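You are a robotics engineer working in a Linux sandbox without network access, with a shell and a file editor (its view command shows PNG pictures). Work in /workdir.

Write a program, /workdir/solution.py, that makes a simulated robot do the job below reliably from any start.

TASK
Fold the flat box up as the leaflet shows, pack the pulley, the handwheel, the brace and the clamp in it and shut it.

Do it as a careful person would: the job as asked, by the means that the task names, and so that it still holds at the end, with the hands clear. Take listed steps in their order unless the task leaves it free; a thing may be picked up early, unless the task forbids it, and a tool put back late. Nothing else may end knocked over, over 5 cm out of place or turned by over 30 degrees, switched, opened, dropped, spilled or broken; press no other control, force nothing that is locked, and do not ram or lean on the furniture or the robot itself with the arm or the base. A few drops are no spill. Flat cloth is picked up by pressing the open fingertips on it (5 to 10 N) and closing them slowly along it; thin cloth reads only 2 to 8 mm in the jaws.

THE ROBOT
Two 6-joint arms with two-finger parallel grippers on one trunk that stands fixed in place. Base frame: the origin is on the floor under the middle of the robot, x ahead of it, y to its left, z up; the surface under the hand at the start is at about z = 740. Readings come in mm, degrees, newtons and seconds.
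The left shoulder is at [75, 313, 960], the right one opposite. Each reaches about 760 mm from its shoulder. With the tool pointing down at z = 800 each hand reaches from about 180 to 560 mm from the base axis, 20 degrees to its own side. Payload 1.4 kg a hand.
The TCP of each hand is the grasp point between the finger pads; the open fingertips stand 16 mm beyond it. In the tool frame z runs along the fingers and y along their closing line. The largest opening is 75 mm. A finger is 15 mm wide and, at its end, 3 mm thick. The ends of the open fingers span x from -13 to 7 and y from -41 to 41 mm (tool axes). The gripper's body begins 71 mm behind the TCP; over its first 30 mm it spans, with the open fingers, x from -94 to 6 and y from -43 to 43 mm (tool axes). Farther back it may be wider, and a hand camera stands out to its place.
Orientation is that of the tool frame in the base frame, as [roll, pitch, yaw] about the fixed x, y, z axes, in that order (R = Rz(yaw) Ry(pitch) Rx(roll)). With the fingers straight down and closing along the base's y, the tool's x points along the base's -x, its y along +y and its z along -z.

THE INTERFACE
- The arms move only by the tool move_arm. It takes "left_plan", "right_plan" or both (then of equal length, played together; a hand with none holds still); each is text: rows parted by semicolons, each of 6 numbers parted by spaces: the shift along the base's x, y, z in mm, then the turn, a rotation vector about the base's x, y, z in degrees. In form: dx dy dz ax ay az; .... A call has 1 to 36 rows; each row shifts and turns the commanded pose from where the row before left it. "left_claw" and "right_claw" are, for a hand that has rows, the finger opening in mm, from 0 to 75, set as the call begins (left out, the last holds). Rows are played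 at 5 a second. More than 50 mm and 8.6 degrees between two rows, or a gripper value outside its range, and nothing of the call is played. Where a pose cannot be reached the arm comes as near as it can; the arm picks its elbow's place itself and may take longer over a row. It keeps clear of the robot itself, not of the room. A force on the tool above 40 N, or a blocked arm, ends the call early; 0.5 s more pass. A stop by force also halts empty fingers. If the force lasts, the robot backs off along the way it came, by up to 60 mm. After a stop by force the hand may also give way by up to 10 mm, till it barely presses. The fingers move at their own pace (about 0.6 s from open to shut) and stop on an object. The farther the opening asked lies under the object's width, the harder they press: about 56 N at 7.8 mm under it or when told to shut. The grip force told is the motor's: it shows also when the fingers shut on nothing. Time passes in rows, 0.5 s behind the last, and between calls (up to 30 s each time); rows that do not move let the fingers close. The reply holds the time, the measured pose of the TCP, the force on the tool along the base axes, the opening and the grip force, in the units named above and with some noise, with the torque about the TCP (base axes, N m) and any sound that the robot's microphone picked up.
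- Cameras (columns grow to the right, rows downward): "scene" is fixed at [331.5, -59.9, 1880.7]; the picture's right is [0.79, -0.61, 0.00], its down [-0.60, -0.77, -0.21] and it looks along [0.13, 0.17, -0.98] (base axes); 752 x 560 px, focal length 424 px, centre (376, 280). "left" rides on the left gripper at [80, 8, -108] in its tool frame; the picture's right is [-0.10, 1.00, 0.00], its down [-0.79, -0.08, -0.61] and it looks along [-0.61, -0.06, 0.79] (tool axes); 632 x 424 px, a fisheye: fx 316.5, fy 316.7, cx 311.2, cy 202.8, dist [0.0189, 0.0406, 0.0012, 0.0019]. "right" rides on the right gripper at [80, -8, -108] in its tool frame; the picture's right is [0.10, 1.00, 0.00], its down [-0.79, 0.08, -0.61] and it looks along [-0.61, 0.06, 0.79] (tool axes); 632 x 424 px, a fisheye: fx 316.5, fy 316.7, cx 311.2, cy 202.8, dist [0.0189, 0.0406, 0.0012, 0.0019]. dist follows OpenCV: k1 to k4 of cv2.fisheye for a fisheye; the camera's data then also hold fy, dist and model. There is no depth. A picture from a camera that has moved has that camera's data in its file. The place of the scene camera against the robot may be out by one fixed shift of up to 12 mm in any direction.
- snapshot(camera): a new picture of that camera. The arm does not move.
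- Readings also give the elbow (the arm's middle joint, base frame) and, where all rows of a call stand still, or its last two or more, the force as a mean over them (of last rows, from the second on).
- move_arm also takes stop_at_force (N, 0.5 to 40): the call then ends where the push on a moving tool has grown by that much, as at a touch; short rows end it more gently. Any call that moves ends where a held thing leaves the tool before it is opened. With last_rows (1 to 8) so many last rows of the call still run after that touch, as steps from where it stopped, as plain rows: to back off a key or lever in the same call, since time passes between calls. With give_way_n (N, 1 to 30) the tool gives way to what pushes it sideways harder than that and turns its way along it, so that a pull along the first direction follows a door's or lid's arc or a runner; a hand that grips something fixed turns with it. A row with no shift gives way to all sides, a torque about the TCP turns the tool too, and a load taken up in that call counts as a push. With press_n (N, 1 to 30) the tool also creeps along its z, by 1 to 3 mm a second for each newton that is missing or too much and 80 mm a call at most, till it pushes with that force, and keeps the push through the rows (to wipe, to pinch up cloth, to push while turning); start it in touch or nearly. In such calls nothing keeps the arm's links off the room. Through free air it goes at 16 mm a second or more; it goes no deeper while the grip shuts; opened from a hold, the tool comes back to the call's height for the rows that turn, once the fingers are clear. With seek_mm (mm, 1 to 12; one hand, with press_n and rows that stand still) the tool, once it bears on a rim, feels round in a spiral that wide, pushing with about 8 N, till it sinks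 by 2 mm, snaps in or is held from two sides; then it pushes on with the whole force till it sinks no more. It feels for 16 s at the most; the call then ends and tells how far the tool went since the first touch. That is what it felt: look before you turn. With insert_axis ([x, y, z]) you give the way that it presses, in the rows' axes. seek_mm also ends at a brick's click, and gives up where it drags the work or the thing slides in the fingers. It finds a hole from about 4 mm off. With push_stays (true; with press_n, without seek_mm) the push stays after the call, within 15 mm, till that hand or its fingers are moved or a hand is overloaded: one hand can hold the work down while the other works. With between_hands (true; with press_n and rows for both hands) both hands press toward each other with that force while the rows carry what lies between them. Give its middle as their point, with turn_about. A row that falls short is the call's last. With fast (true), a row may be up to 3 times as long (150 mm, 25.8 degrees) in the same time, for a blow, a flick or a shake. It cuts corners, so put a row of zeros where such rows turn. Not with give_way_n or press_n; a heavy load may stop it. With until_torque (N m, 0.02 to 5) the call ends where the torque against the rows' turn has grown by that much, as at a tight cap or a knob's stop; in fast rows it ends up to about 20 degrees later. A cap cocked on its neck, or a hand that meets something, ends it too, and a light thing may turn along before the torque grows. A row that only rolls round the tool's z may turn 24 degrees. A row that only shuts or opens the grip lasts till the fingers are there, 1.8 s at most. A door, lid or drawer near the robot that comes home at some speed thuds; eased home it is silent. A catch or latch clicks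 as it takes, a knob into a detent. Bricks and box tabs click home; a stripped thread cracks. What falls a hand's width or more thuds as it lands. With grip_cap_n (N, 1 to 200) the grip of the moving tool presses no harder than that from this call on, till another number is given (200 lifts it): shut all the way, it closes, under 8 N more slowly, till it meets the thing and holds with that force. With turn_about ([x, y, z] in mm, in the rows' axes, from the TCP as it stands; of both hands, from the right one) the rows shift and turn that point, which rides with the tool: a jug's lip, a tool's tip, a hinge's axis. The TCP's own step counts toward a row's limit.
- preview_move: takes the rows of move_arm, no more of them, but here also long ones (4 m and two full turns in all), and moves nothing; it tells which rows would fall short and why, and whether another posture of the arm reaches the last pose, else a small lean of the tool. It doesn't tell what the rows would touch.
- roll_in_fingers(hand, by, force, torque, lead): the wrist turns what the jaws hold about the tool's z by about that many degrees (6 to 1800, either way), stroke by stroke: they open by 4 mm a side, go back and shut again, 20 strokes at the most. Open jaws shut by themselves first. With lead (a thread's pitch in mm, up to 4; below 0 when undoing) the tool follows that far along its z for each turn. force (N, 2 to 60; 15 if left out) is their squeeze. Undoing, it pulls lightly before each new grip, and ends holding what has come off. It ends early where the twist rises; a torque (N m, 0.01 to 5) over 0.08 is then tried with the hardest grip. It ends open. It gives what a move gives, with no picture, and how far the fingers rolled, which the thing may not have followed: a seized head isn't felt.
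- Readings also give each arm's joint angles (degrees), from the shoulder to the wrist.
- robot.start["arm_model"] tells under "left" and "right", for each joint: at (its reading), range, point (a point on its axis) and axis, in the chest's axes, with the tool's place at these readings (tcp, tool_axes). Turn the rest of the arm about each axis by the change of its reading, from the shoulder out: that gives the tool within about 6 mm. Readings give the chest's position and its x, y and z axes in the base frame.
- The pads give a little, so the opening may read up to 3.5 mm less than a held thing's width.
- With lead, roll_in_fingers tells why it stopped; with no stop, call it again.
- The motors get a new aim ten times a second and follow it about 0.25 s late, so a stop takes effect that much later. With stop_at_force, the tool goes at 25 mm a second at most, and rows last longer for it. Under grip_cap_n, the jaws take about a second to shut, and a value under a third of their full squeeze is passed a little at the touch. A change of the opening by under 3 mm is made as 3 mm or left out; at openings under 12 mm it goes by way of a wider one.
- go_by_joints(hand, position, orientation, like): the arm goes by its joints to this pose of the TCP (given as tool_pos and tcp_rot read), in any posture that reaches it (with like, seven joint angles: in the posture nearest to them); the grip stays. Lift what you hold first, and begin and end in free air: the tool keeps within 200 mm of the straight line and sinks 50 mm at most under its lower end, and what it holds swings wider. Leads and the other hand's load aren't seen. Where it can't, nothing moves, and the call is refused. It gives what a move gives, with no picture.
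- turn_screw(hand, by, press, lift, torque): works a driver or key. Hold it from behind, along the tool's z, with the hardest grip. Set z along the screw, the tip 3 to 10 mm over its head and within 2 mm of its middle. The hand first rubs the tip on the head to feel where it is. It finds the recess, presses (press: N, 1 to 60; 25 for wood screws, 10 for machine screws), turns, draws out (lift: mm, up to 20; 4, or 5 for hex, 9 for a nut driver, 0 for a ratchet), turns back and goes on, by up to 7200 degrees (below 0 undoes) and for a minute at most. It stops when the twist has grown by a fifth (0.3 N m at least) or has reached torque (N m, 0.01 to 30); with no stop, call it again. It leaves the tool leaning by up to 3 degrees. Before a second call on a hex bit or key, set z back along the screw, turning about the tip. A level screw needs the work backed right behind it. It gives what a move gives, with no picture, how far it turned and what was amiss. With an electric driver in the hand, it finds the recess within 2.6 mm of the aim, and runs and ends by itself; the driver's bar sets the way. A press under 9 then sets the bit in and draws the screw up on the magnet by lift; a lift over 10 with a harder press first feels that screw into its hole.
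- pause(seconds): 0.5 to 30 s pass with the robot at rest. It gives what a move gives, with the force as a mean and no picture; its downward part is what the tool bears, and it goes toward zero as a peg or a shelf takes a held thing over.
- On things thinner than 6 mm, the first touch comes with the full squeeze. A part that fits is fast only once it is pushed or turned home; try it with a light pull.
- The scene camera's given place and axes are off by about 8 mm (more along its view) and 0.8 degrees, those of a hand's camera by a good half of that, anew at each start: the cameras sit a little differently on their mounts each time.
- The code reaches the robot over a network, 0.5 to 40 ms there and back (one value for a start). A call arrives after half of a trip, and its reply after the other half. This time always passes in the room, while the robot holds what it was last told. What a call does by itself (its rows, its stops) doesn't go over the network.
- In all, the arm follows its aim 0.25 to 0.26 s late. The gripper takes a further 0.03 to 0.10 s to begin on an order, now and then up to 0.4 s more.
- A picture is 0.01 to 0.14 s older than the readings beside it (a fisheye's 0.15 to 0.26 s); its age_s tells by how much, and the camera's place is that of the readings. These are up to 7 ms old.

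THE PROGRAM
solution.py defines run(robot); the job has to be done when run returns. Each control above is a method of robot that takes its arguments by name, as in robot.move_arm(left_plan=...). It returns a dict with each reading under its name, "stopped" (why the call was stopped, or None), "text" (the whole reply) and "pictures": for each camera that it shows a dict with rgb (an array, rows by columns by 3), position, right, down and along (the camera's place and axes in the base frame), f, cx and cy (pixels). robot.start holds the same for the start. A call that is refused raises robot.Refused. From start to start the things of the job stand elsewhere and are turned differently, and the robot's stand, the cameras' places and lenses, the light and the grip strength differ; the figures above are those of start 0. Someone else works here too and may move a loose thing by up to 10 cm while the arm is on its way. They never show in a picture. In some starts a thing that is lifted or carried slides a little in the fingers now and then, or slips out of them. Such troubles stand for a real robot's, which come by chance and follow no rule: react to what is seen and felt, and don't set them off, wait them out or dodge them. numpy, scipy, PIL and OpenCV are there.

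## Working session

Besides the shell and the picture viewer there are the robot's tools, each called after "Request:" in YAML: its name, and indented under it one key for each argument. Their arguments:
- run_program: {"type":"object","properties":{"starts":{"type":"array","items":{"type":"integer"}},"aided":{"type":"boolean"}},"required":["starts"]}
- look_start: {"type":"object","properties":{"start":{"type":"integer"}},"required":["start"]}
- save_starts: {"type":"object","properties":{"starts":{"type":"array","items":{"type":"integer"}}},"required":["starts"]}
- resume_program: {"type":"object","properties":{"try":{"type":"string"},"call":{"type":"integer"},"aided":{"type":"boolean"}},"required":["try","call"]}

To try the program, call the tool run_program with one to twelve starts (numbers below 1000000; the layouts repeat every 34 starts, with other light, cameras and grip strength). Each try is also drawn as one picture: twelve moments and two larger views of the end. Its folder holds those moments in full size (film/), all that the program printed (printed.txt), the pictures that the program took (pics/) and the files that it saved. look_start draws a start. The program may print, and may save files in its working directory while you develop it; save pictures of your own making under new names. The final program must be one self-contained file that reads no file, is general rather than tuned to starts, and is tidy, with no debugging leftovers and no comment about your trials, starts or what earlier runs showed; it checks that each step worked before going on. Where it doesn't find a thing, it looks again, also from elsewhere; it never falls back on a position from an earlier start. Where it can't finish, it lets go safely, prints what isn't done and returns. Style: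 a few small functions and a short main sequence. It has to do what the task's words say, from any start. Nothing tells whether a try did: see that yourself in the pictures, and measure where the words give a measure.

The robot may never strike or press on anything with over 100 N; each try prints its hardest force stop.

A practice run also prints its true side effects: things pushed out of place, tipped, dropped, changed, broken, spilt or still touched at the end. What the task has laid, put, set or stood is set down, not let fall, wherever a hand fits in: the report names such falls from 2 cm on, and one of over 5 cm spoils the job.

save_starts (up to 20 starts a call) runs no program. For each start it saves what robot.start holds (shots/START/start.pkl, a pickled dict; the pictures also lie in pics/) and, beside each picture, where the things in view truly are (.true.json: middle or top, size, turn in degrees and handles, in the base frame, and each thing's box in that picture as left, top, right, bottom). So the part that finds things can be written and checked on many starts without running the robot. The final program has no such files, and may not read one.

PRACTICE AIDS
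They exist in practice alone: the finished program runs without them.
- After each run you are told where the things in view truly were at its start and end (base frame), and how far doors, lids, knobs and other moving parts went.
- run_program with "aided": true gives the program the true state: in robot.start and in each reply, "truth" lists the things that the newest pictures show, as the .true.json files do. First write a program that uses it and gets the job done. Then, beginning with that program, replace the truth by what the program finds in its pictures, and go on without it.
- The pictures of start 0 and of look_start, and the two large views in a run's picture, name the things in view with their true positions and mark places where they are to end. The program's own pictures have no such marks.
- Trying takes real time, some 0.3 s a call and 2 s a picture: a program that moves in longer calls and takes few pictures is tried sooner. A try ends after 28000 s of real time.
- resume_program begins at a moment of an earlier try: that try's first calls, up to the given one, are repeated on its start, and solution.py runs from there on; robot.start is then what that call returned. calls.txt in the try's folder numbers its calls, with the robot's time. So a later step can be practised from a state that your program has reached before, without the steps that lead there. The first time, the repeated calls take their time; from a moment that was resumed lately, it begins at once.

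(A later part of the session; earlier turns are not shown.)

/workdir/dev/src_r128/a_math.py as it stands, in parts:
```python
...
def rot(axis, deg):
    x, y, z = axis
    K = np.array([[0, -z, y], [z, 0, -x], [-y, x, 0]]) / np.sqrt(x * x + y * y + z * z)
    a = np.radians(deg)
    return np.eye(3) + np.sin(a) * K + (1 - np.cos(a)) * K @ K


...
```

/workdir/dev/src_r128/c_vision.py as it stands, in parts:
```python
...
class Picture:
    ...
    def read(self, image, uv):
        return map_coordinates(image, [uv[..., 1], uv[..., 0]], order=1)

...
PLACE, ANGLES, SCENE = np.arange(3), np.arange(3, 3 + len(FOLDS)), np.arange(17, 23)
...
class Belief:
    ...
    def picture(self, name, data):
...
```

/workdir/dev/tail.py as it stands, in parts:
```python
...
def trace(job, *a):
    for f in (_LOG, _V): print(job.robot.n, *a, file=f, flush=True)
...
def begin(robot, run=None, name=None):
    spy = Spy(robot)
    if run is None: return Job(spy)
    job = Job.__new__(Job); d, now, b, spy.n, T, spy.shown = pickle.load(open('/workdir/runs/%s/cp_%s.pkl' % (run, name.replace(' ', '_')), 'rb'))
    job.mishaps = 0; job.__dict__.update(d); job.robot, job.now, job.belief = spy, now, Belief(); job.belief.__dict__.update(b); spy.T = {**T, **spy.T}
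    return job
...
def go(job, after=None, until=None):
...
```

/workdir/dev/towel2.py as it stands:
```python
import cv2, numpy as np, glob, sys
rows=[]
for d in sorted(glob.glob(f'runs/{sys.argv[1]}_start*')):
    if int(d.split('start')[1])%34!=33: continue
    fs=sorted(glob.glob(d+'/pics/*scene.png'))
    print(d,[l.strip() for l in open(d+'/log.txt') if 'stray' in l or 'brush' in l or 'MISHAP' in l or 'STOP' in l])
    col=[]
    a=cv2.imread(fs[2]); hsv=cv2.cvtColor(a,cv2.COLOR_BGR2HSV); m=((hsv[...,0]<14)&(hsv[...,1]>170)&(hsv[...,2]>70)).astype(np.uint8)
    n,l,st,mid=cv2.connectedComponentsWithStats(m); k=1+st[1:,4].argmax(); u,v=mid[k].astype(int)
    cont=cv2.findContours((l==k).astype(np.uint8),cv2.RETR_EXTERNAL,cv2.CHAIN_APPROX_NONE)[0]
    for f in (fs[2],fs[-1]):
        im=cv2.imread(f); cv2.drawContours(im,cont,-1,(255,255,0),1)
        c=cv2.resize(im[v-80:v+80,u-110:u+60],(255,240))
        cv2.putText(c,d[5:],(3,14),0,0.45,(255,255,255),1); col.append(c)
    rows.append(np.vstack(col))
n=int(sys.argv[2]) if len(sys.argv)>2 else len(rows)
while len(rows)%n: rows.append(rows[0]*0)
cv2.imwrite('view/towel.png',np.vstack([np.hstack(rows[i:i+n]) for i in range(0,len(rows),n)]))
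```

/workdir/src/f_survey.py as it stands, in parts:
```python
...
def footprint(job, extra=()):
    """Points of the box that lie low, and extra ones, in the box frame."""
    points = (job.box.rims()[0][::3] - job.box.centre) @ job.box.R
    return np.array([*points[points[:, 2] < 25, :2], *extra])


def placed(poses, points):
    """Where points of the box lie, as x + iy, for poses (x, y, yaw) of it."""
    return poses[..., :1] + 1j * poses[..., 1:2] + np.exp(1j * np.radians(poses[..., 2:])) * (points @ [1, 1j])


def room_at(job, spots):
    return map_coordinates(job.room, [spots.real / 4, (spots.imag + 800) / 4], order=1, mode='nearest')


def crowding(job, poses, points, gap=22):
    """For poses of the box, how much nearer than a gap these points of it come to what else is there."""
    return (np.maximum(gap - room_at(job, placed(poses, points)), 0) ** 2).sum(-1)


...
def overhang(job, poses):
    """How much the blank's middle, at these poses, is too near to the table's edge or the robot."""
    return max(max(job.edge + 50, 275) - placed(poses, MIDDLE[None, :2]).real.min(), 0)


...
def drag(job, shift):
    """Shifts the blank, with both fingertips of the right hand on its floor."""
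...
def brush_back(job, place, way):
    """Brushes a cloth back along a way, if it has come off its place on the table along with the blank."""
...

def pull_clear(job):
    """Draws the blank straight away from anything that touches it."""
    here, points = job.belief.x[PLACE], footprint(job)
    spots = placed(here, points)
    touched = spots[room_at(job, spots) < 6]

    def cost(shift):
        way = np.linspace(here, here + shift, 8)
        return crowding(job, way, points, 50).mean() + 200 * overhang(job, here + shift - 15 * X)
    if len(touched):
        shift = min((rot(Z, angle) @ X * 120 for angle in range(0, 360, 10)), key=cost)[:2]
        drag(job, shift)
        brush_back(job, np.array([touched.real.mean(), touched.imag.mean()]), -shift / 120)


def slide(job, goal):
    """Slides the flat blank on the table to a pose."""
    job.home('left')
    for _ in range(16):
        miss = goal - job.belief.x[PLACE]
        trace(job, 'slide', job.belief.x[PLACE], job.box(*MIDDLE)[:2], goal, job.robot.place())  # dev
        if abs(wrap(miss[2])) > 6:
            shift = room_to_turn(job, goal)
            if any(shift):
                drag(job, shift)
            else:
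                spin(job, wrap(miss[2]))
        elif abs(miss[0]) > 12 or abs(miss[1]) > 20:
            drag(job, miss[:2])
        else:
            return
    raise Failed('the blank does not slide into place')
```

Request:
run_program:
  starts: [2005,1393,475,373,577,611]
  aided: true

```text
start 2005: the program ran to its end; ended at 193 s after 81 calls; force stops 0; side effects: none; picture: runs/132_start2005/film.png
truly, at the start (base frame, mm): flat box middle [465.0, -278.0, 743.0], turned -173.0 degrees; pulley middle [322.0, 182.0, 753.0], turned -167.0 degrees; flat box inside top [465.0, -280.0, 744.0], turned -173.0 degrees; handwheel middle [246.0, 164.0, 753.0], turned -157.0 degrees; brace middle [340.0, 106.0, 753.0], turned -175.0 degrees; clamp middle [264.0, 88.0, 753.0], turned -142.0 degrees; order tray middle [293.0, 135.0, 745.0], turned -167.0 degrees; flat box right front ear middle [331.0, -185.0, 742.0], turned to -0.0 degrees (shut 90.0, open 0.0); flat box inner wall middle [444.0, -117.0, 742.0], turned to -0.0 degrees (shut 90.0, open 0.0); flat box wall top middle [447.0, -144.0, 742.0], turned to -0.0 degrees (shut 90.0, open 0.0); flat box front wall middle [451.0, -171.0, 743.0], turned to -0.0 degrees (shut 90.0, open 0.0); flat box right side middle [345.0, -294.0, 742.0], turned to 0.0 degrees (shut 90.0, open 0.0); flat box left front ear middle [570.0, -154.0, 744.0], turned to -0.0 degrees (shut 90.0, open 0.0); flat box right back ear middle [359.0, -400.0, 742.0], turned to -0.0 degrees (shut 90.0, open 0.0); flat box back wall middle [478.0, -386.0, 742.0], turned to -0.1 degrees (shut 90.0, open 0.0); flat box left side middle [584.0, -263.0, 744.0], turned to 0.6 degrees (shut 90.0, open 0.0)
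truly, at the end (base frame, mm): flat box middle [361.0, -207.0, 741.0], turned 179.0 degrees; pulley middle [322.0, 182.0, 753.0], turned -167.0 degrees; flat box inside top [361.0, -209.0, 743.0], turned 179.0 degrees; handwheel middle [246.0, 164.0, 753.0], turned -157.0 degrees; brace middle [340.0, 106.0, 753.0], turned -175.0 degrees; clamp middle [264.0, 88.0, 753.0], turned -142.0 degrees; flat box right lid wing middle [248.0, -420.0, 742.0], turned to 0.1 degrees (shut 90.0, open 0.0); flat box lid flap middle [357.0, -517.0, 741.0], turned to 0.0 degrees (shut 90.0, open 0.0); flat box lid middle [358.0, -418.0, 742.0], turned to -0.0 degrees (shut 90.0, open 0.0); flat box right back ear middle [239.0, -313.0, 742.0], turned to 0.3 degrees (shut 90.0, open 0.0); flat box back wall middle [360.0, -315.0, 742.0], turned to 0.0 degrees (shut 90.0, open 0.0); flat box left lid wing middle [469.0, -423.0, 742.0], turned to 0.1 degrees (shut 90.0, open 0.0); fan carrier middle [536.0, 489.0, 764.0], turned 0.0 degrees; flat box left back ear middle [480.0, -316.0, 742.0], turned to 0.2 degrees (shut 90.0, open 0.0); flat box right side middle [241.0, -205.0, 742.0], turned to 0.3 degrees (shut 90.0, open 0.0); folded teal t-shirt middle [361.0, -791.0, 771.0], turned -89.0 degrees
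truly, parts that move: flat box right front ear turns from 90 (shut) to 0 (open) degrees: -0 at the start, -0 to -0 on the way, 0 at the end; flat box inner wall turns from 90 (shut) to 0 (open) degrees: -0 at the start, -0 to 0.1 on the way, 0.1 at the end; flat box wall top turns from 90 (shut) to 0 (open) degrees: -0 at the start, -0.1 to 0.3 on the way, -0.1 at the end; flat box front wall turns from 90 (shut) to 0 (open) degrees: -0 at the start, -0.1 to 0.1 on the way, 0.1 at the end; flat box right side turns from 90 (shut) to 0 (open) degrees: 0 at the start, 0 to 0.3 on the way, 0.3 at the end; flat box left front ear turns from 90 (shut) to 0 (open) degrees: -0 at the start, -0 to -0 on the way, -0 at the end; flat box right back ear turns from 90 (shut) to 0 (open) degrees: -0 at the start, -0 to 0.3 on the way, 0.3 at the end; flat box back wall turns from 90 (shut) to 0 (open) degrees: -0.1 at the start, -0.1 to 0.1 on the way, 0 at the end

start 1393: the program ran to its end; ended at 197 s after 81 calls; force stops 0; side effects: none; picture: runs/132_start1393/film.png
truly, at the start (base frame, mm): flat box middle [465.0, -278.0, 743.0], turned -173.0 degrees; pulley middle [322.0, 182.0, 753.0], turned -167.0 degrees; flat box inside top [465.0, -280.0, 744.0], turned -173.0 degrees; handwheel middle [246.0, 164.0, 753.0], turned -157.0 degrees; brace middle [340.0, 106.0, 753.0], turned -175.0 degrees; clamp middle [264.0, 88.0, 753.0], turned -142.0 degrees; flat box right front ear middle [331.0, -185.0, 742.0], turned to -0.0 degrees (shut 90.0, open 0.0); order tray middle [293.0, 135.0, 745.0], turned -167.0 degrees; flat box front wall middle [451.0, -171.0, 743.0], turned to -0.0 degrees (shut 90.0, open 0.0); flat box wall top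 middle [447.0, -144.0, 742.0], turned to -0.0 degrees (shut 90.0, open 0.0); flat box inner wall middle [444.0, -117.0, 742.0], turned to -0.0 degrees (shut 90.0, open 0.0); flat box right side middle [345.0, -294.0, 742.0], turned to 0.0 degrees (shut 90.0, open 0.0); flat box left front ear middle [570.0, -154.0, 744.0], turned to -0.0 degrees (shut 90.0, open 0.0); flat box right back ear middle [359.0, -400.0, 742.0], turned to -0.0 degrees (shut 90.0, open 0.0); flat box left side middle [584.0, -263.0, 744.0], turned to 0.6 degrees (shut 90.0, open 0.0); flat box back wall middle [478.0, -386.0, 742.0], turned to -0.1 degrees (shut 90.0, open 0.0)
truly, at the end (base frame, mm): flat box middle [360.0, -207.0, 741.0], turned 180.0 degrees; pulley middle [322.0, 182.0, 753.0], turned -167.0 degrees; flat box inside top [360.0, -209.0, 743.0], turned 180.0 degrees; handwheel middle [246.0, 164.0, 753.0], turned -157.0 degrees; brace middle [340.0, 106.0, 753.0], turned -175.0 degrees; clamp middle [264.0, 88.0, 753.0], turned -142.0 degrees; flat box right lid wing middle [248.0, -420.0, 742.0], turned to 0.1 degrees (shut 90.0, open 0.0); flat box lid flap middle [358.0, -517.0, 742.0], turned to 0.0 degrees (shut 90.0, open 0.0); flat box lid middle [359.0, -418.0, 742.0], turned to -0.0 degrees (shut 90.0, open 0.0); flat box right back ear middle [239.0, -314.0, 742.0], turned to 0.2 degrees (shut 90.0, open 0.0); flat box back wall middle [360.0, -315.0, 742.0], turned to 0.0 degrees (shut 90.0, open 0.0); flat box left lid wing middle [469.0, -422.0, 742.0], turned to 0.1 degrees (shut 90.0, open 0.0); fan carrier middle [536.0, 489.0, 764.0], turned 0.0 degrees; flat box left back ear middle [480.0, -316.0, 742.0], turned to 0.0 degrees (shut 90.0, open 0.0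); flat box right side middle [240.0, -206.0, 742.0], turned to 0.2 degrees (shut 90.0, open 0.0); folded teal t-shirt middle [361.0, -791.0, 771.0], turned -89.0 degrees
truly, parts that move: flat box right front ear turns from 90 (shut) to 0 (open) degrees: -0 at the start, -0 to 0.1 on the way, 0.1 at the end; flat box front wall turns from 90 (shut) to 0 (open) degrees: -0 at the start, -0 to 0.1 on the way, 0.1 at the end; flat box wall top turns from 90 (shut) to 0 (open) degrees: -0 at the start, -0.1 to -0 on the way, -0.1 at the end; flat box inner wall turns from 90 (shut) to 0 (open) degrees: -0 at the start, -0 to 0.3 on the way, 0.1 at the end; flat box right side turns from 90 (shut) to 0 (open) degrees: 0 at the start, 0 to 0.2 on the way, 0.2 at the end; flat box left front ear turns from 90 (shut) to 0 (open) degrees: -0 at the start, -0 to 0.1 on the way, 0.1 at the end; flat box right back ear turns from 90 (shut) to 0 (open) degrees: -0 at the start, -0 to 0.2 on the way, 0.2 at the end; flat box left side turns from 90 (shut) to 0 (open) degrees: 0.6 at the start, 0.6 to 2.5 on the way, 1 at the end

start 475: the program ran to its end; ended at 202 s after 84 calls; force stops 0; side effects: none; picture: runs/132_start475/film.png
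truly, at the start (base frame, mm): flat box middle [465.0, -278.0, 743.0], turned -173.0 degrees; pulley middle [322.0, 182.0, 753.0], turned -167.0 degrees; flat box inside top [465.0, -280.0, 744.0], turned -173.0 degrees; handwheel middle [246.0, 164.0, 753.0], turned -157.0 degrees; brace middle [340.0, 106.0, 753.0], turned -175.0 degrees; clamp middle [264.0, 88.0, 753.0], turned -142.0 degrees; flat box right front ear middle [331.0, -185.0, 742.0], turned to -0.0 degrees (shut 90.0, open 0.0); order tray middle [293.0, 135.0, 745.0], turned -167.0 degrees; flat box front wall middle [451.0, -171.0, 743.0], turned to -0.0 degrees (shut 90.0, open 0.0); flat box wall top middle [447.0, -144.0, 742.0], turned to -0.0 degrees (shut 90.0, open 0.0); flat box right side middle [345.0, -294.0, 742.0], turned to 0.0 degrees (shut 90.0, open 0.0); flat box inner wall middle [444.0, -117.0, 742.0], turned to -0.0 degrees (shut 90.0, open 0.0); flat box right back ear middle [359.0, -400.0, 742.0], turned to -0.0 degrees (shut 90.0, open 0.0); flat box left front ear middle [570.0, -154.0, 744.0], turned to -0.0 degrees (shut 90.0, open 0.0); flat box back wall middle [478.0, -386.0, 742.0], turned to -0.1 degrees (shut 90.0, open 0.0); flat box left side middle [584.0, -263.0, 744.0], turned to 0.6 degrees (shut 90.0, open 0.0)
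truly, at the end (base frame, mm): flat box middle [357.0, -213.0, 741.0], turned -179.0 degrees; pulley middle [322.0, 182.0, 753.0], turned -167.0 degrees; flat box inside top [357.0, -215.0, 743.0], turned -179.0 degrees; handwheel middle [246.0, 164.0, 753.0], turned -157.0 degrees; brace middle [340.0, 106.0, 753.0], turned -175.0 degrees; clamp middle [264.0, 88.0, 753.0], turned -142.0 degrees; flat box right lid wing middle [249.0, -429.0, 742.0], turned to 0.1 degrees (shut 90.0, open 0.0); flat box lid flap middle [361.0, -523.0, 741.0], turned to 0.0 degrees (shut 90.0, open 0.0); flat box lid middle [360.0, -424.0, 742.0], turned to -0.0 degrees (shut 90.0, open 0.0); flat box right back ear middle [238.0, -322.0, 742.0], turned to 0.2 degrees (shut 90.0, open 0.0); flat box back wall middle [359.0, -321.0, 742.0], turned to 0.0 degrees (shut 90.0, open 0.0); flat box left lid wing middle [470.0, -426.0, 742.0], turned to 0.0 degrees (shut 90.0, open 0.0); fan carrier middle [536.0, 489.0, 764.0], turned 0.0 degrees; flat box right side middle [237.0, -214.0, 742.0], turned to 0.2 degrees (shut 90.0, open 0.0); flat box left back ear middle [479.0, -319.0, 742.0], turned to 0.2 degrees (shut 90.0, open 0.0); folded teal t-shirt middle [361.0, -791.0, 771.0], turned -89.0 degrees
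truly, parts that move: flat box right front ear turns from 90 (shut) to 0 (open) degrees: -0 at the start, -0 to 0.2 on the way, 0.2 at the end; flat box front wall turns from 90 (shut) to 0 (open) degrees: -0 at the start, -0 to 0.1 on the way, 0.1 at the end; flat box wall top turns from 90 (shut) to 0 (open) degrees: -0 at the start, -0.1 to 0.5 on the way, -0.1 at the end; flat box right side turns from 90 (shut) to 0 (open) degrees: 0 at the start, 0 to 0.2 on the way, 0.2 at the end; flat box inner wall turns from 90 (shut) to 0 (open) degrees: -0 at the start, -0 to 0.4 on the way, 0.1 at the end; flat box right back ear turns from 90 (shut) to 0 (open) degrees: -0 at the start, -0 to 0.2 on the way, 0.2 at the end; flat box left front ear turns from 90 (shut) to 0 (open) degrees: -0 at the start, -0 to 0.1 on the way, 0.1 at the end; flat box back wall turns from 90 (shut) to 0 (open) degrees: -0.1 at the start, -0.1 to 0.1 on the way, 0 at the end

start 373: the program ran to its end; ended at 204 s after 90 calls; force stops 0; side effects: none; picture: runs/132_start373/film.png
truly, at the start (base frame, mm): flat box middle [465.0, -278.0, 743.0], turned -173.0 degrees; pulley middle [322.0, 182.0, 753.0], turned -167.0 degrees; flat box inside top [465.0, -280.0, 744.0], turned -173.0 degrees; handwheel middle [246.0, 164.0, 753.0], turned -157.0 degrees; brace middle [340.0, 106.0, 753.0], turned -175.0 degrees; clamp middle [264.0, 88.0, 753.0], turned -142.0 degrees; order tray middle [293.0, 135.0, 745.0], turned -167.0 degrees; flat box right front ear middle [331.0, -185.0, 742.0], turned to -0.0 degrees (shut 90.0, open 0.0); flat box right side middle [345.0, -294.0, 742.0], turned to 0.0 degrees (shut 90.0, open 0.0); flat box front wall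 middle [451.0, -171.0, 743.0], turned to -0.0 degrees (shut 90.0, open 0.0); flat box wall top middle [447.0, -144.0, 742.0], turned to -0.0 degrees (shut 90.0, open 0.0); flat box inner wall middle [444.0, -117.0, 742.0], turned to -0.0 degrees (shut 90.0, open 0.0); flat box right back ear middle [359.0, -400.0, 742.0], turned to -0.0 degrees (shut 90.0, open 0.0); flat box back wall middle [478.0, -386.0, 742.0], turned to -0.1 degrees (shut 90.0, open 0.0); flat box left front ear middle [570.0, -154.0, 744.0], turned to -0.0 degrees (shut 90.0, open 0.0); flat box left side middle [584.0, -263.0, 744.0], turned to 0.6 degrees (shut 90.0, open 0.0)
truly, at the end (base frame, mm): flat box middle [349.0, -223.0, 741.0], turned 176.0 degrees; pulley middle [322.0, 182.0, 753.0], turned -167.0 degrees; flat box inside top [349.0, -225.0, 743.0], turned 176.0 degrees; handwheel middle [246.0, 164.0, 753.0], turned -157.0 degrees; brace middle [340.0, 106.0, 753.0], turned -175.0 degrees; clamp middle [264.0, 88.0, 753.0], turned -142.0 degrees; flat box right lid wing middle [224.0, -429.0, 742.0], turned to 0.2 degrees (shut 90.0, open 0.0); flat box lid flap middle [327.0, -532.0, 742.0], turned to 0.0 degrees (shut 90.0, open 0.0); flat box lid middle [334.0, -434.0, 741.0], turned to -0.0 degrees (shut 90.0, open 0.0); flat box right back ear middle [221.0, -322.0, 742.0], turned to 0.2 degrees (shut 90.0, open 0.0); flat box back wall middle [341.0, -331.0, 741.0], turned to 0.0 degrees (shut 90.0, open 0.0); flat box left lid wing middle [444.0, -445.0, 742.0], turned to 0.1 degrees (shut 90.0, open 0.0); flat box left back ear middle [461.0, -339.0, 742.0], turned to 0.1 degrees (shut 90.0, open 0.0); fan carrier middle [536.0, 489.0, 764.0], turned 0.0 degrees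; flat box right side middle [228.0, -215.0, 742.0], turned to 0.5 degrees (shut 90.0, open 0.0); folded teal t-shirt middle [361.0, -791.0, 771.0], turned -89.0 degrees
truly, parts that move: flat box right front ear turns from 90 (shut) to 0 (open) degrees: -0 at the start, -0 to 0.2 on the way, 0.2 at the end; flat box right side turns from 90 (shut) to 0 (open) degrees: 0 at the start, 0 to 0.5 on the way, 0.5 at the end; flat box front wall turns from 90 (shut) to 0 (open) degrees: -0 at the start, -0.1 to 0.1 on the way, 0 at the end; flat box wall top turns from 90 (shut) to 0 (open) degrees: -0 at the start, -0.1 to 0.5 on the way, -0.1 at the end; flat box inner wall turns from 90 (shut) to 0 (open) degrees: -0 at the start, -0 to 0.1 on the way, 0.1 at the end; flat box right back ear turns from 90 (shut) to 0 (open) degrees: -0 at the start, -0 to 0.2 on the way, 0.2 at the end; flat box back wall turns from 90 (shut) to 0 (open) degrees: -0.1 at the start, -0.3 to 0.1 on the way, 0 at the end; flat box left front ear turns from 90 (shut) to 0 (open) degrees: -0 at the start, -0 to 0.1 on the way, 0.1 at the end

start 577: the program ran to its end; ended at 200 s after 84 calls; force stops 0; side effects: none; picture: runs/132_start577/film.png
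truly, at the start (base frame, mm): flat box middle [465.0, -278.0, 743.0], turned -173.0 degrees; pulley middle [322.0, 182.0, 753.0], turned -167.0 degrees; flat box inside top [465.0, -280.0, 744.0], turned -173.0 degrees; handwheel middle [246.0, 164.0, 753.0], turned -157.0 degrees; brace middle [340.0, 106.0, 753.0], turned -175.0 degrees; clamp middle [264.0, 88.0, 753.0], turned -142.0 degrees; flat box right front ear middle [331.0, -185.0, 742.0], turned to -0.0 degrees (shut 90.0, open 0.0); order tray middle [293.0, 135.0, 745.0], turned -167.0 degrees; flat box wall top middle [447.0, -144.0, 742.0], turned to -0.0 degrees (shut 90.0, open 0.0); flat box front wall middle [451.0, -171.0, 743.0], turned to -0.0 degrees (shut 90.0, open 0.0); flat box inner wall middle [444.0, -117.0, 742.0], turned to -0.0 degrees (shut 90.0, open 0.0); flat box right side middle [345.0, -294.0, 742.0], turned to 0.0 degrees (shut 90.0, open 0.0); flat box left front ear middle [570.0, -154.0, 744.0], turned to -0.0 degrees (shut 90.0, open 0.0); flat box right back ear middle [359.0, -400.0, 742.0], turned to -0.0 degrees (shut 90.0, open 0.0); flat box left side middle [584.0, -263.0, 744.0], turned to 0.6 degrees (shut 90.0, open 0.0); flat box back wall middle [478.0, -386.0, 742.0], turned to -0.1 degrees (shut 90.0, open 0.0)
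truly, at the end (base frame, mm): flat box middle [359.0, -214.0, 741.0], turned -179.0 degrees; pulley middle [322.0, 182.0, 753.0], turned -167.0 degrees; flat box inside top [359.0, -216.0, 743.0], turned -179.0 degrees; handwheel middle [246.0, 164.0, 753.0], turned -157.0 degrees; brace middle [340.0, 106.0, 753.0], turned -175.0 degrees; clamp middle [264.0, 88.0, 753.0], turned -142.0 degrees; flat box right lid wing middle [253.0, -431.0, 742.0], turned to 0.2 degrees (shut 90.0, open 0.0); flat box lid flap middle [365.0, -524.0, 741.0], turned to 0.0 degrees (shut 90.0, open 0.0); flat box lid middle [363.0, -425.0, 742.0], turned to -0.0 degrees (shut 90.0, open 0.0); flat box right back ear middle [241.0, -324.0, 742.0], turned to 0.2 degrees (shut 90.0, open 0.0); flat box back wall middle [361.0, -323.0, 742.0], turned to 0.0 degrees (shut 90.0, open 0.0); flat box left lid wing middle [474.0, -427.0, 742.0], turned to 0.1 degrees (shut 90.0, open 0.0); fan carrier middle [536.0, 489.0, 764.0], turned 0.0 degrees; flat box right side middle [239.0, -217.0, 742.0], turned to 0.3 degrees (shut 90.0, open 0.0); flat box left back ear middle [482.0, -320.0, 742.0], turned to 0.1 degrees (shut 90.0, open 0.0); folded teal t-shirt middle [361.0, -791.0, 771.0], turned -89.0 degrees
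truly, parts that move: flat box right front ear turns from 90 (shut) to 0 (open) degrees: -0 at the start, -0 to 0.2 on the way, 0.2 at the end; flat box wall top turns from 90 (shut) to 0 (open) degrees: -0 at the start, -0.2 to 0.2 on the way, -0.1 at the end; flat box front wall turns from 90 (shut) to 0 (open) degrees: -0 at the start, -0.1 to 0.1 on the way, 0.1 at the end; flat box inner wall turns from 90 (shut) to 0 (open) degrees: -0 at the start, -0 to 0.2 on the way, 0.1 at the end; flat box right side turns from 90 (shut) to 0 (open) degrees: 0 at the start, 0 to 0.3 on the way, 0.3 at the end; flat box left front ear turns from 90 (shut) to 0 (open) degrees: -0 at the start, -0 to -0 on the way, -0 at the end; flat box right back ear turns from 90 (shut) to 0 (open) degrees: -0 at the start, -0 to 0.2 on the way, 0.2 at the end; flat box left side turns from 90 (shut) to 0 (open) degrees: 0.6 at the start, 0.6 to 2.5 on the way, 1 at the end

start 611: the program ran to its end; ended at 214 s after 90 calls; force stops 0; side effects: none; picture: runs/132_start611/film.png
truly, at the start (base frame, mm): flat box middle [465.0, -278.0, 743.0], turned -173.0 degrees; pulley middle [322.0, 182.0, 753.0], turned -167.0 degrees; flat box inside top [465.0, -280.0, 744.0], turned -173.0 degrees; handwheel middle [246.0, 164.0, 753.0], turned -157.0 degrees; brace middle [340.0, 106.0, 753.0], turned -175.0 degrees; clamp middle [264.0, 88.0, 753.0], turned -142.0 degrees; flat box right front ear middle [331.0, -185.0, 742.0], turned to -0.0 degrees (shut 90.0, open 0.0); order tray middle [293.0, 135.0, 745.0], turned -167.0 degrees; flat box front wall middle [451.0, -171.0, 743.0], turned to -0.0 degrees (shut 90.0, open 0.0); flat box wall top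 middle [447.0, -144.0, 742.0], turned to -0.0 degrees (shut 90.0, open 0.0); flat box inner wall middle [444.0, -117.0, 742.0], turned to -0.0 degrees (shut 90.0, open 0.0); flat box right side middle [345.0, -294.0, 742.0], turned to 0.0 degrees (shut 90.0, open 0.0); flat box left front ear middle [570.0, -154.0, 744.0], turned to -0.0 degrees (shut 90.0, open 0.0); flat box right back ear middle [359.0, -400.0, 742.0], turned to -0.0 degrees (shut 90.0, open 0.0); flat box back wall middle [478.0, -386.0, 742.0], turned to -0.1 degrees (shut 90.0, open 0.0); flat box left side middle [584.0, -263.0, 744.0], turned to 0.6 degrees (shut 90.0, open 0.0)
truly, at the end (base frame, mm): flat box middle [360.0, -211.0, 741.0], turned -179.0 degrees; pulley middle [322.0, 182.0, 753.0], turned -167.0 degrees; flat box inside top [360.0, -212.0, 743.0], turned -179.0 degrees; handwheel middle [246.0, 164.0, 753.0], turned -157.0 degrees; brace middle [340.0, 106.0, 753.0], turned -175.0 degrees; clamp middle [264.0, 88.0, 753.0], turned -142.0 degrees; flat box right lid wing middle [254.0, -427.0, 742.0], turned to 0.2 degrees (shut 90.0, open 0.0); flat box lid flap middle [367.0, -520.0, 742.0], turned to 0.0 degrees (shut 90.0, open 0.0); flat box lid middle [365.0, -422.0, 742.0], turned to -0.1 degrees (shut 90.0, open 0.0); flat box right back ear middle [242.0, -321.0, 742.0], turned to 0.2 degrees (shut 90.0, open 0.0); flat box back wall middle [362.0, -319.0, 742.0], turned to 0.0 degrees (shut 90.0, open 0.0); flat box left lid wing middle [475.0, -423.0, 742.0], turned to 0.1 degrees (shut 90.0, open 0.0); fan carrier middle [536.0, 489.0, 764.0], turned 0.0 degrees; flat box right side middle [240.0, -213.0, 742.0], turned to 0.2 degrees (shut 90.0, open 0.0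); flat box left back ear middle [483.0, -316.0, 742.0], turned to 0.2 degrees (shut 90.0, open 0.0); folded teal t-shirt middle [361.0, -791.0, 771.0], turned -89.0 degrees
truly, parts that move: flat box right front ear turns from 90 (shut) to 0 (open) degrees: -0 at the start, -0 to 0.2 on the way, 0.2 at the end; flat box front wall turns from 90 (shut) to 0 (open) degrees: -0 at the start, -0 to 0.1 on the way, 0 at the end; flat box wall top turns from 90 (shut) to 0 (open) degrees: -0 at the start, -0.2 to 0.7 on the way, -0 at the end; flat box inner wall turns from 90 (shut) to 0 (open) degrees: -0 at the start, -0 to 0.2 on the way, 0.1 at the end; flat box right side turns from 90 (shut) to 0 (open) degrees: 0 at the start, 0 to 0.2 on the way, 0.2 at the end; flat box left front ear turns from 90 (shut) to 0 (open) degrees: -0 at the start, -0 to 0.5 on the way, 0.5 at the end; flat box right back ear turns from 90 (shut) to 0 (open) degrees: -0 at the start, -0 to 0.2 on the way, 0.2 at the end; flat box back wall turns from 90 (shut) to 0 (open) degrees: -0.1 at the start, -0.1 to 0.1 on the way, 0 at the end
```

```bash
cd /workdir; python3 dev/towel2.py 132; grep -h "slide\|spin\|STOP" runs/132_start611/log.txt | cut -c1-150 | head -20; cat dev/sum.py | head -40
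```

```text
runs/132_start1393 ['27 strayed 126 [ 346.  -275.4 -169.6]', '27 brush [ 503.1 -269.9]', '39 strayed 0 [ 381.2 -283.6 -166.9]']
runs/132_start2005 ['27 strayed 148 [ 346.  -277.  -170.4]', '27 brush [ 501.1 -276.3]', '39 strayed 0 [ 350.  -283.  -170.4]']
runs/132_start373 ['33 strayed 166 [ 345.2 -296.  -170. ]', '33 brush [ 503.2 -287.1]', '45 strayed 4 [ 398.8 -292.4 -165.4]']
runs/132_start475 ['27 strayed 107 [ 352.2 -298.  -171.7]', '27 brush [ 510.9 -286.6]', '39 strayed 0 [ 382.6 -300.4 -165.9]']
runs/132_start577 ['27 strayed 99 [ 353.6 -295.8 -171.4]', '27 brush [ 507.8 -288.7]', '39 strayed 0 [ 356.6 -301.2 -171.4]']
runs/132_start611 ['27 strayed 120 [ 354.8 -295.  -171.7]', '27 brush [ 508.6 -288.8]', '39 strayed 0 [ 382.  -300.  -167.8]']
39 slide [ 365.7 -300.5 -167.9] [ 380.3 -369. ] [ 345 -200  180] [ 382.  -300.  -167.8]
48 slide [ 341.6 -297.6 -167.8] [ 356.4 -366. ] [ 345 -200  180] [ 356.6 -299.6 -167.9]
60 slide [ 323.9 -301.9 -177.5] [ 326.9 -371.8] [ 345 -200  180] [ 340.6 -303.  -177.6]
69 slide [ 342.7 -230.2 -179.2] [ 343.7 -300.2] [ 345 -200  180] [ 356.4 -233.2 -179.1]
78 slide [ 345.5 -207.4 -178.9] [ 346.9 -277.4] [ 345 -200  180] [ 360.2 -211.  -178.7]
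import sys, glob, re, ast
# summary of runs: python3 dev/sum.py 094 [more]
for pat in sys.argv[1:]:
  for d in sorted(glob.glob('/workdir/runs/%s*' % pat)):
    try: L = open(d + '/log.txt').read().split('\n')
    except Exception: print(d, 'no log'); continue
    last = [l for l in L if '==' in l][-1:] or ['']
    t = re.search(r't=(\d+)', last[0]); F = re.search(r'\{.*\}', last[0])
    F = ' '.join('%s=%d' % (''.join(w[0] for w in k.split()) if ' ' in k else k, v) for k, v in ast.literal_eval(F[0]).items()) if F else ''
    print(d.split('/')[-1], 'DONE' if any('ALL DONE' in l for l in L) else 'NOT DONE', t and t[1], F)
    for i, l in enumerate(L):
        if re.search('MISHAP|FAILED|STOP', l): print('    ', l[:170])
        if 'CRASH' in l: print('\n'.join(L[i:][-5:]))
```

View /workdir/view/towel.png

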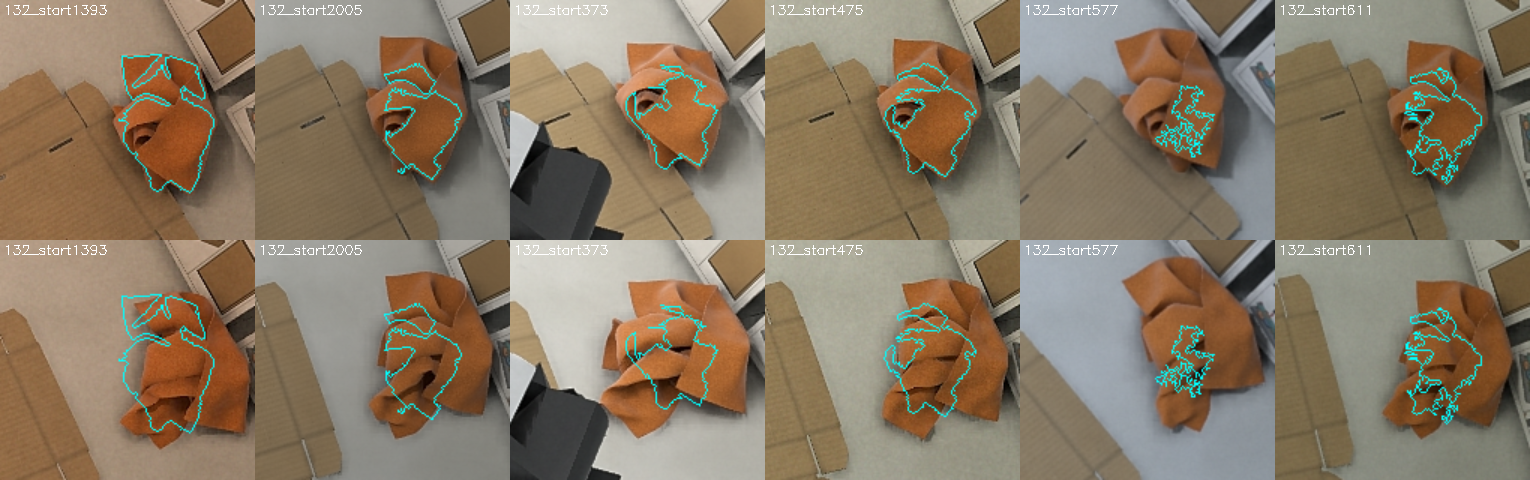

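```bash
cd /workdir; grep -h "stray\|brush" runs/129_start369/log.txt runs/129_start403/log.txt; python3 - <<'E'
p='src/f_survey.py'
s=open(p).read()
a=s.index('def pull_clear'); b=s.index('def slide(')
s=s[:a]+'''def pull_clear(job):
    """Draws the blank straight away from anything that touches it."""
    def cost(shift):
        way = np.linspace(here, here + shift, 8)
        return crowding(job, way, points, 50).mean() + 200 * overhang(job, here + shift - 15 * X)
    for _ in range(2):
        here, points = job.belief.x[PLACE], footprint(job)
        spots = placed(here, points)
        touched = spots[room_at(job, spots) < 6]
        trace(job, 'touched', len(touched))  # dev
        if not len(touched):
            return
        shift = min((rot(Z, angle) @ X * 120 for angle in range(0, 360, 10)), key=cost)[:2]
        drag(job, shift)
        brush_back(job, np.array([touched.real.mean(), touched.imag.mean()]), -shift / 120)


'''+s[b:]
open(p,'w').write(s)
E
cat > dev/e133.py <<'E'
def run(robot):
    job = begin(robot)
    go(job, until='calibrate left')
    job.picture('scene')
E
sh dev/mk.sh dev/e133.py; python3 -c "
print([34*20+l for l in (0,4,12,16,26,29,30,32,33)],34*21+33,34*21+29,34*22+33)"
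```

```text
27 strayed 43
27 brush [ 596.9 -327.9] 58.069767
34 strayed 0
27 strayed 22
[680, 684, 692, 696, 706, 709, 710, 712, 713] 747 743 781
```

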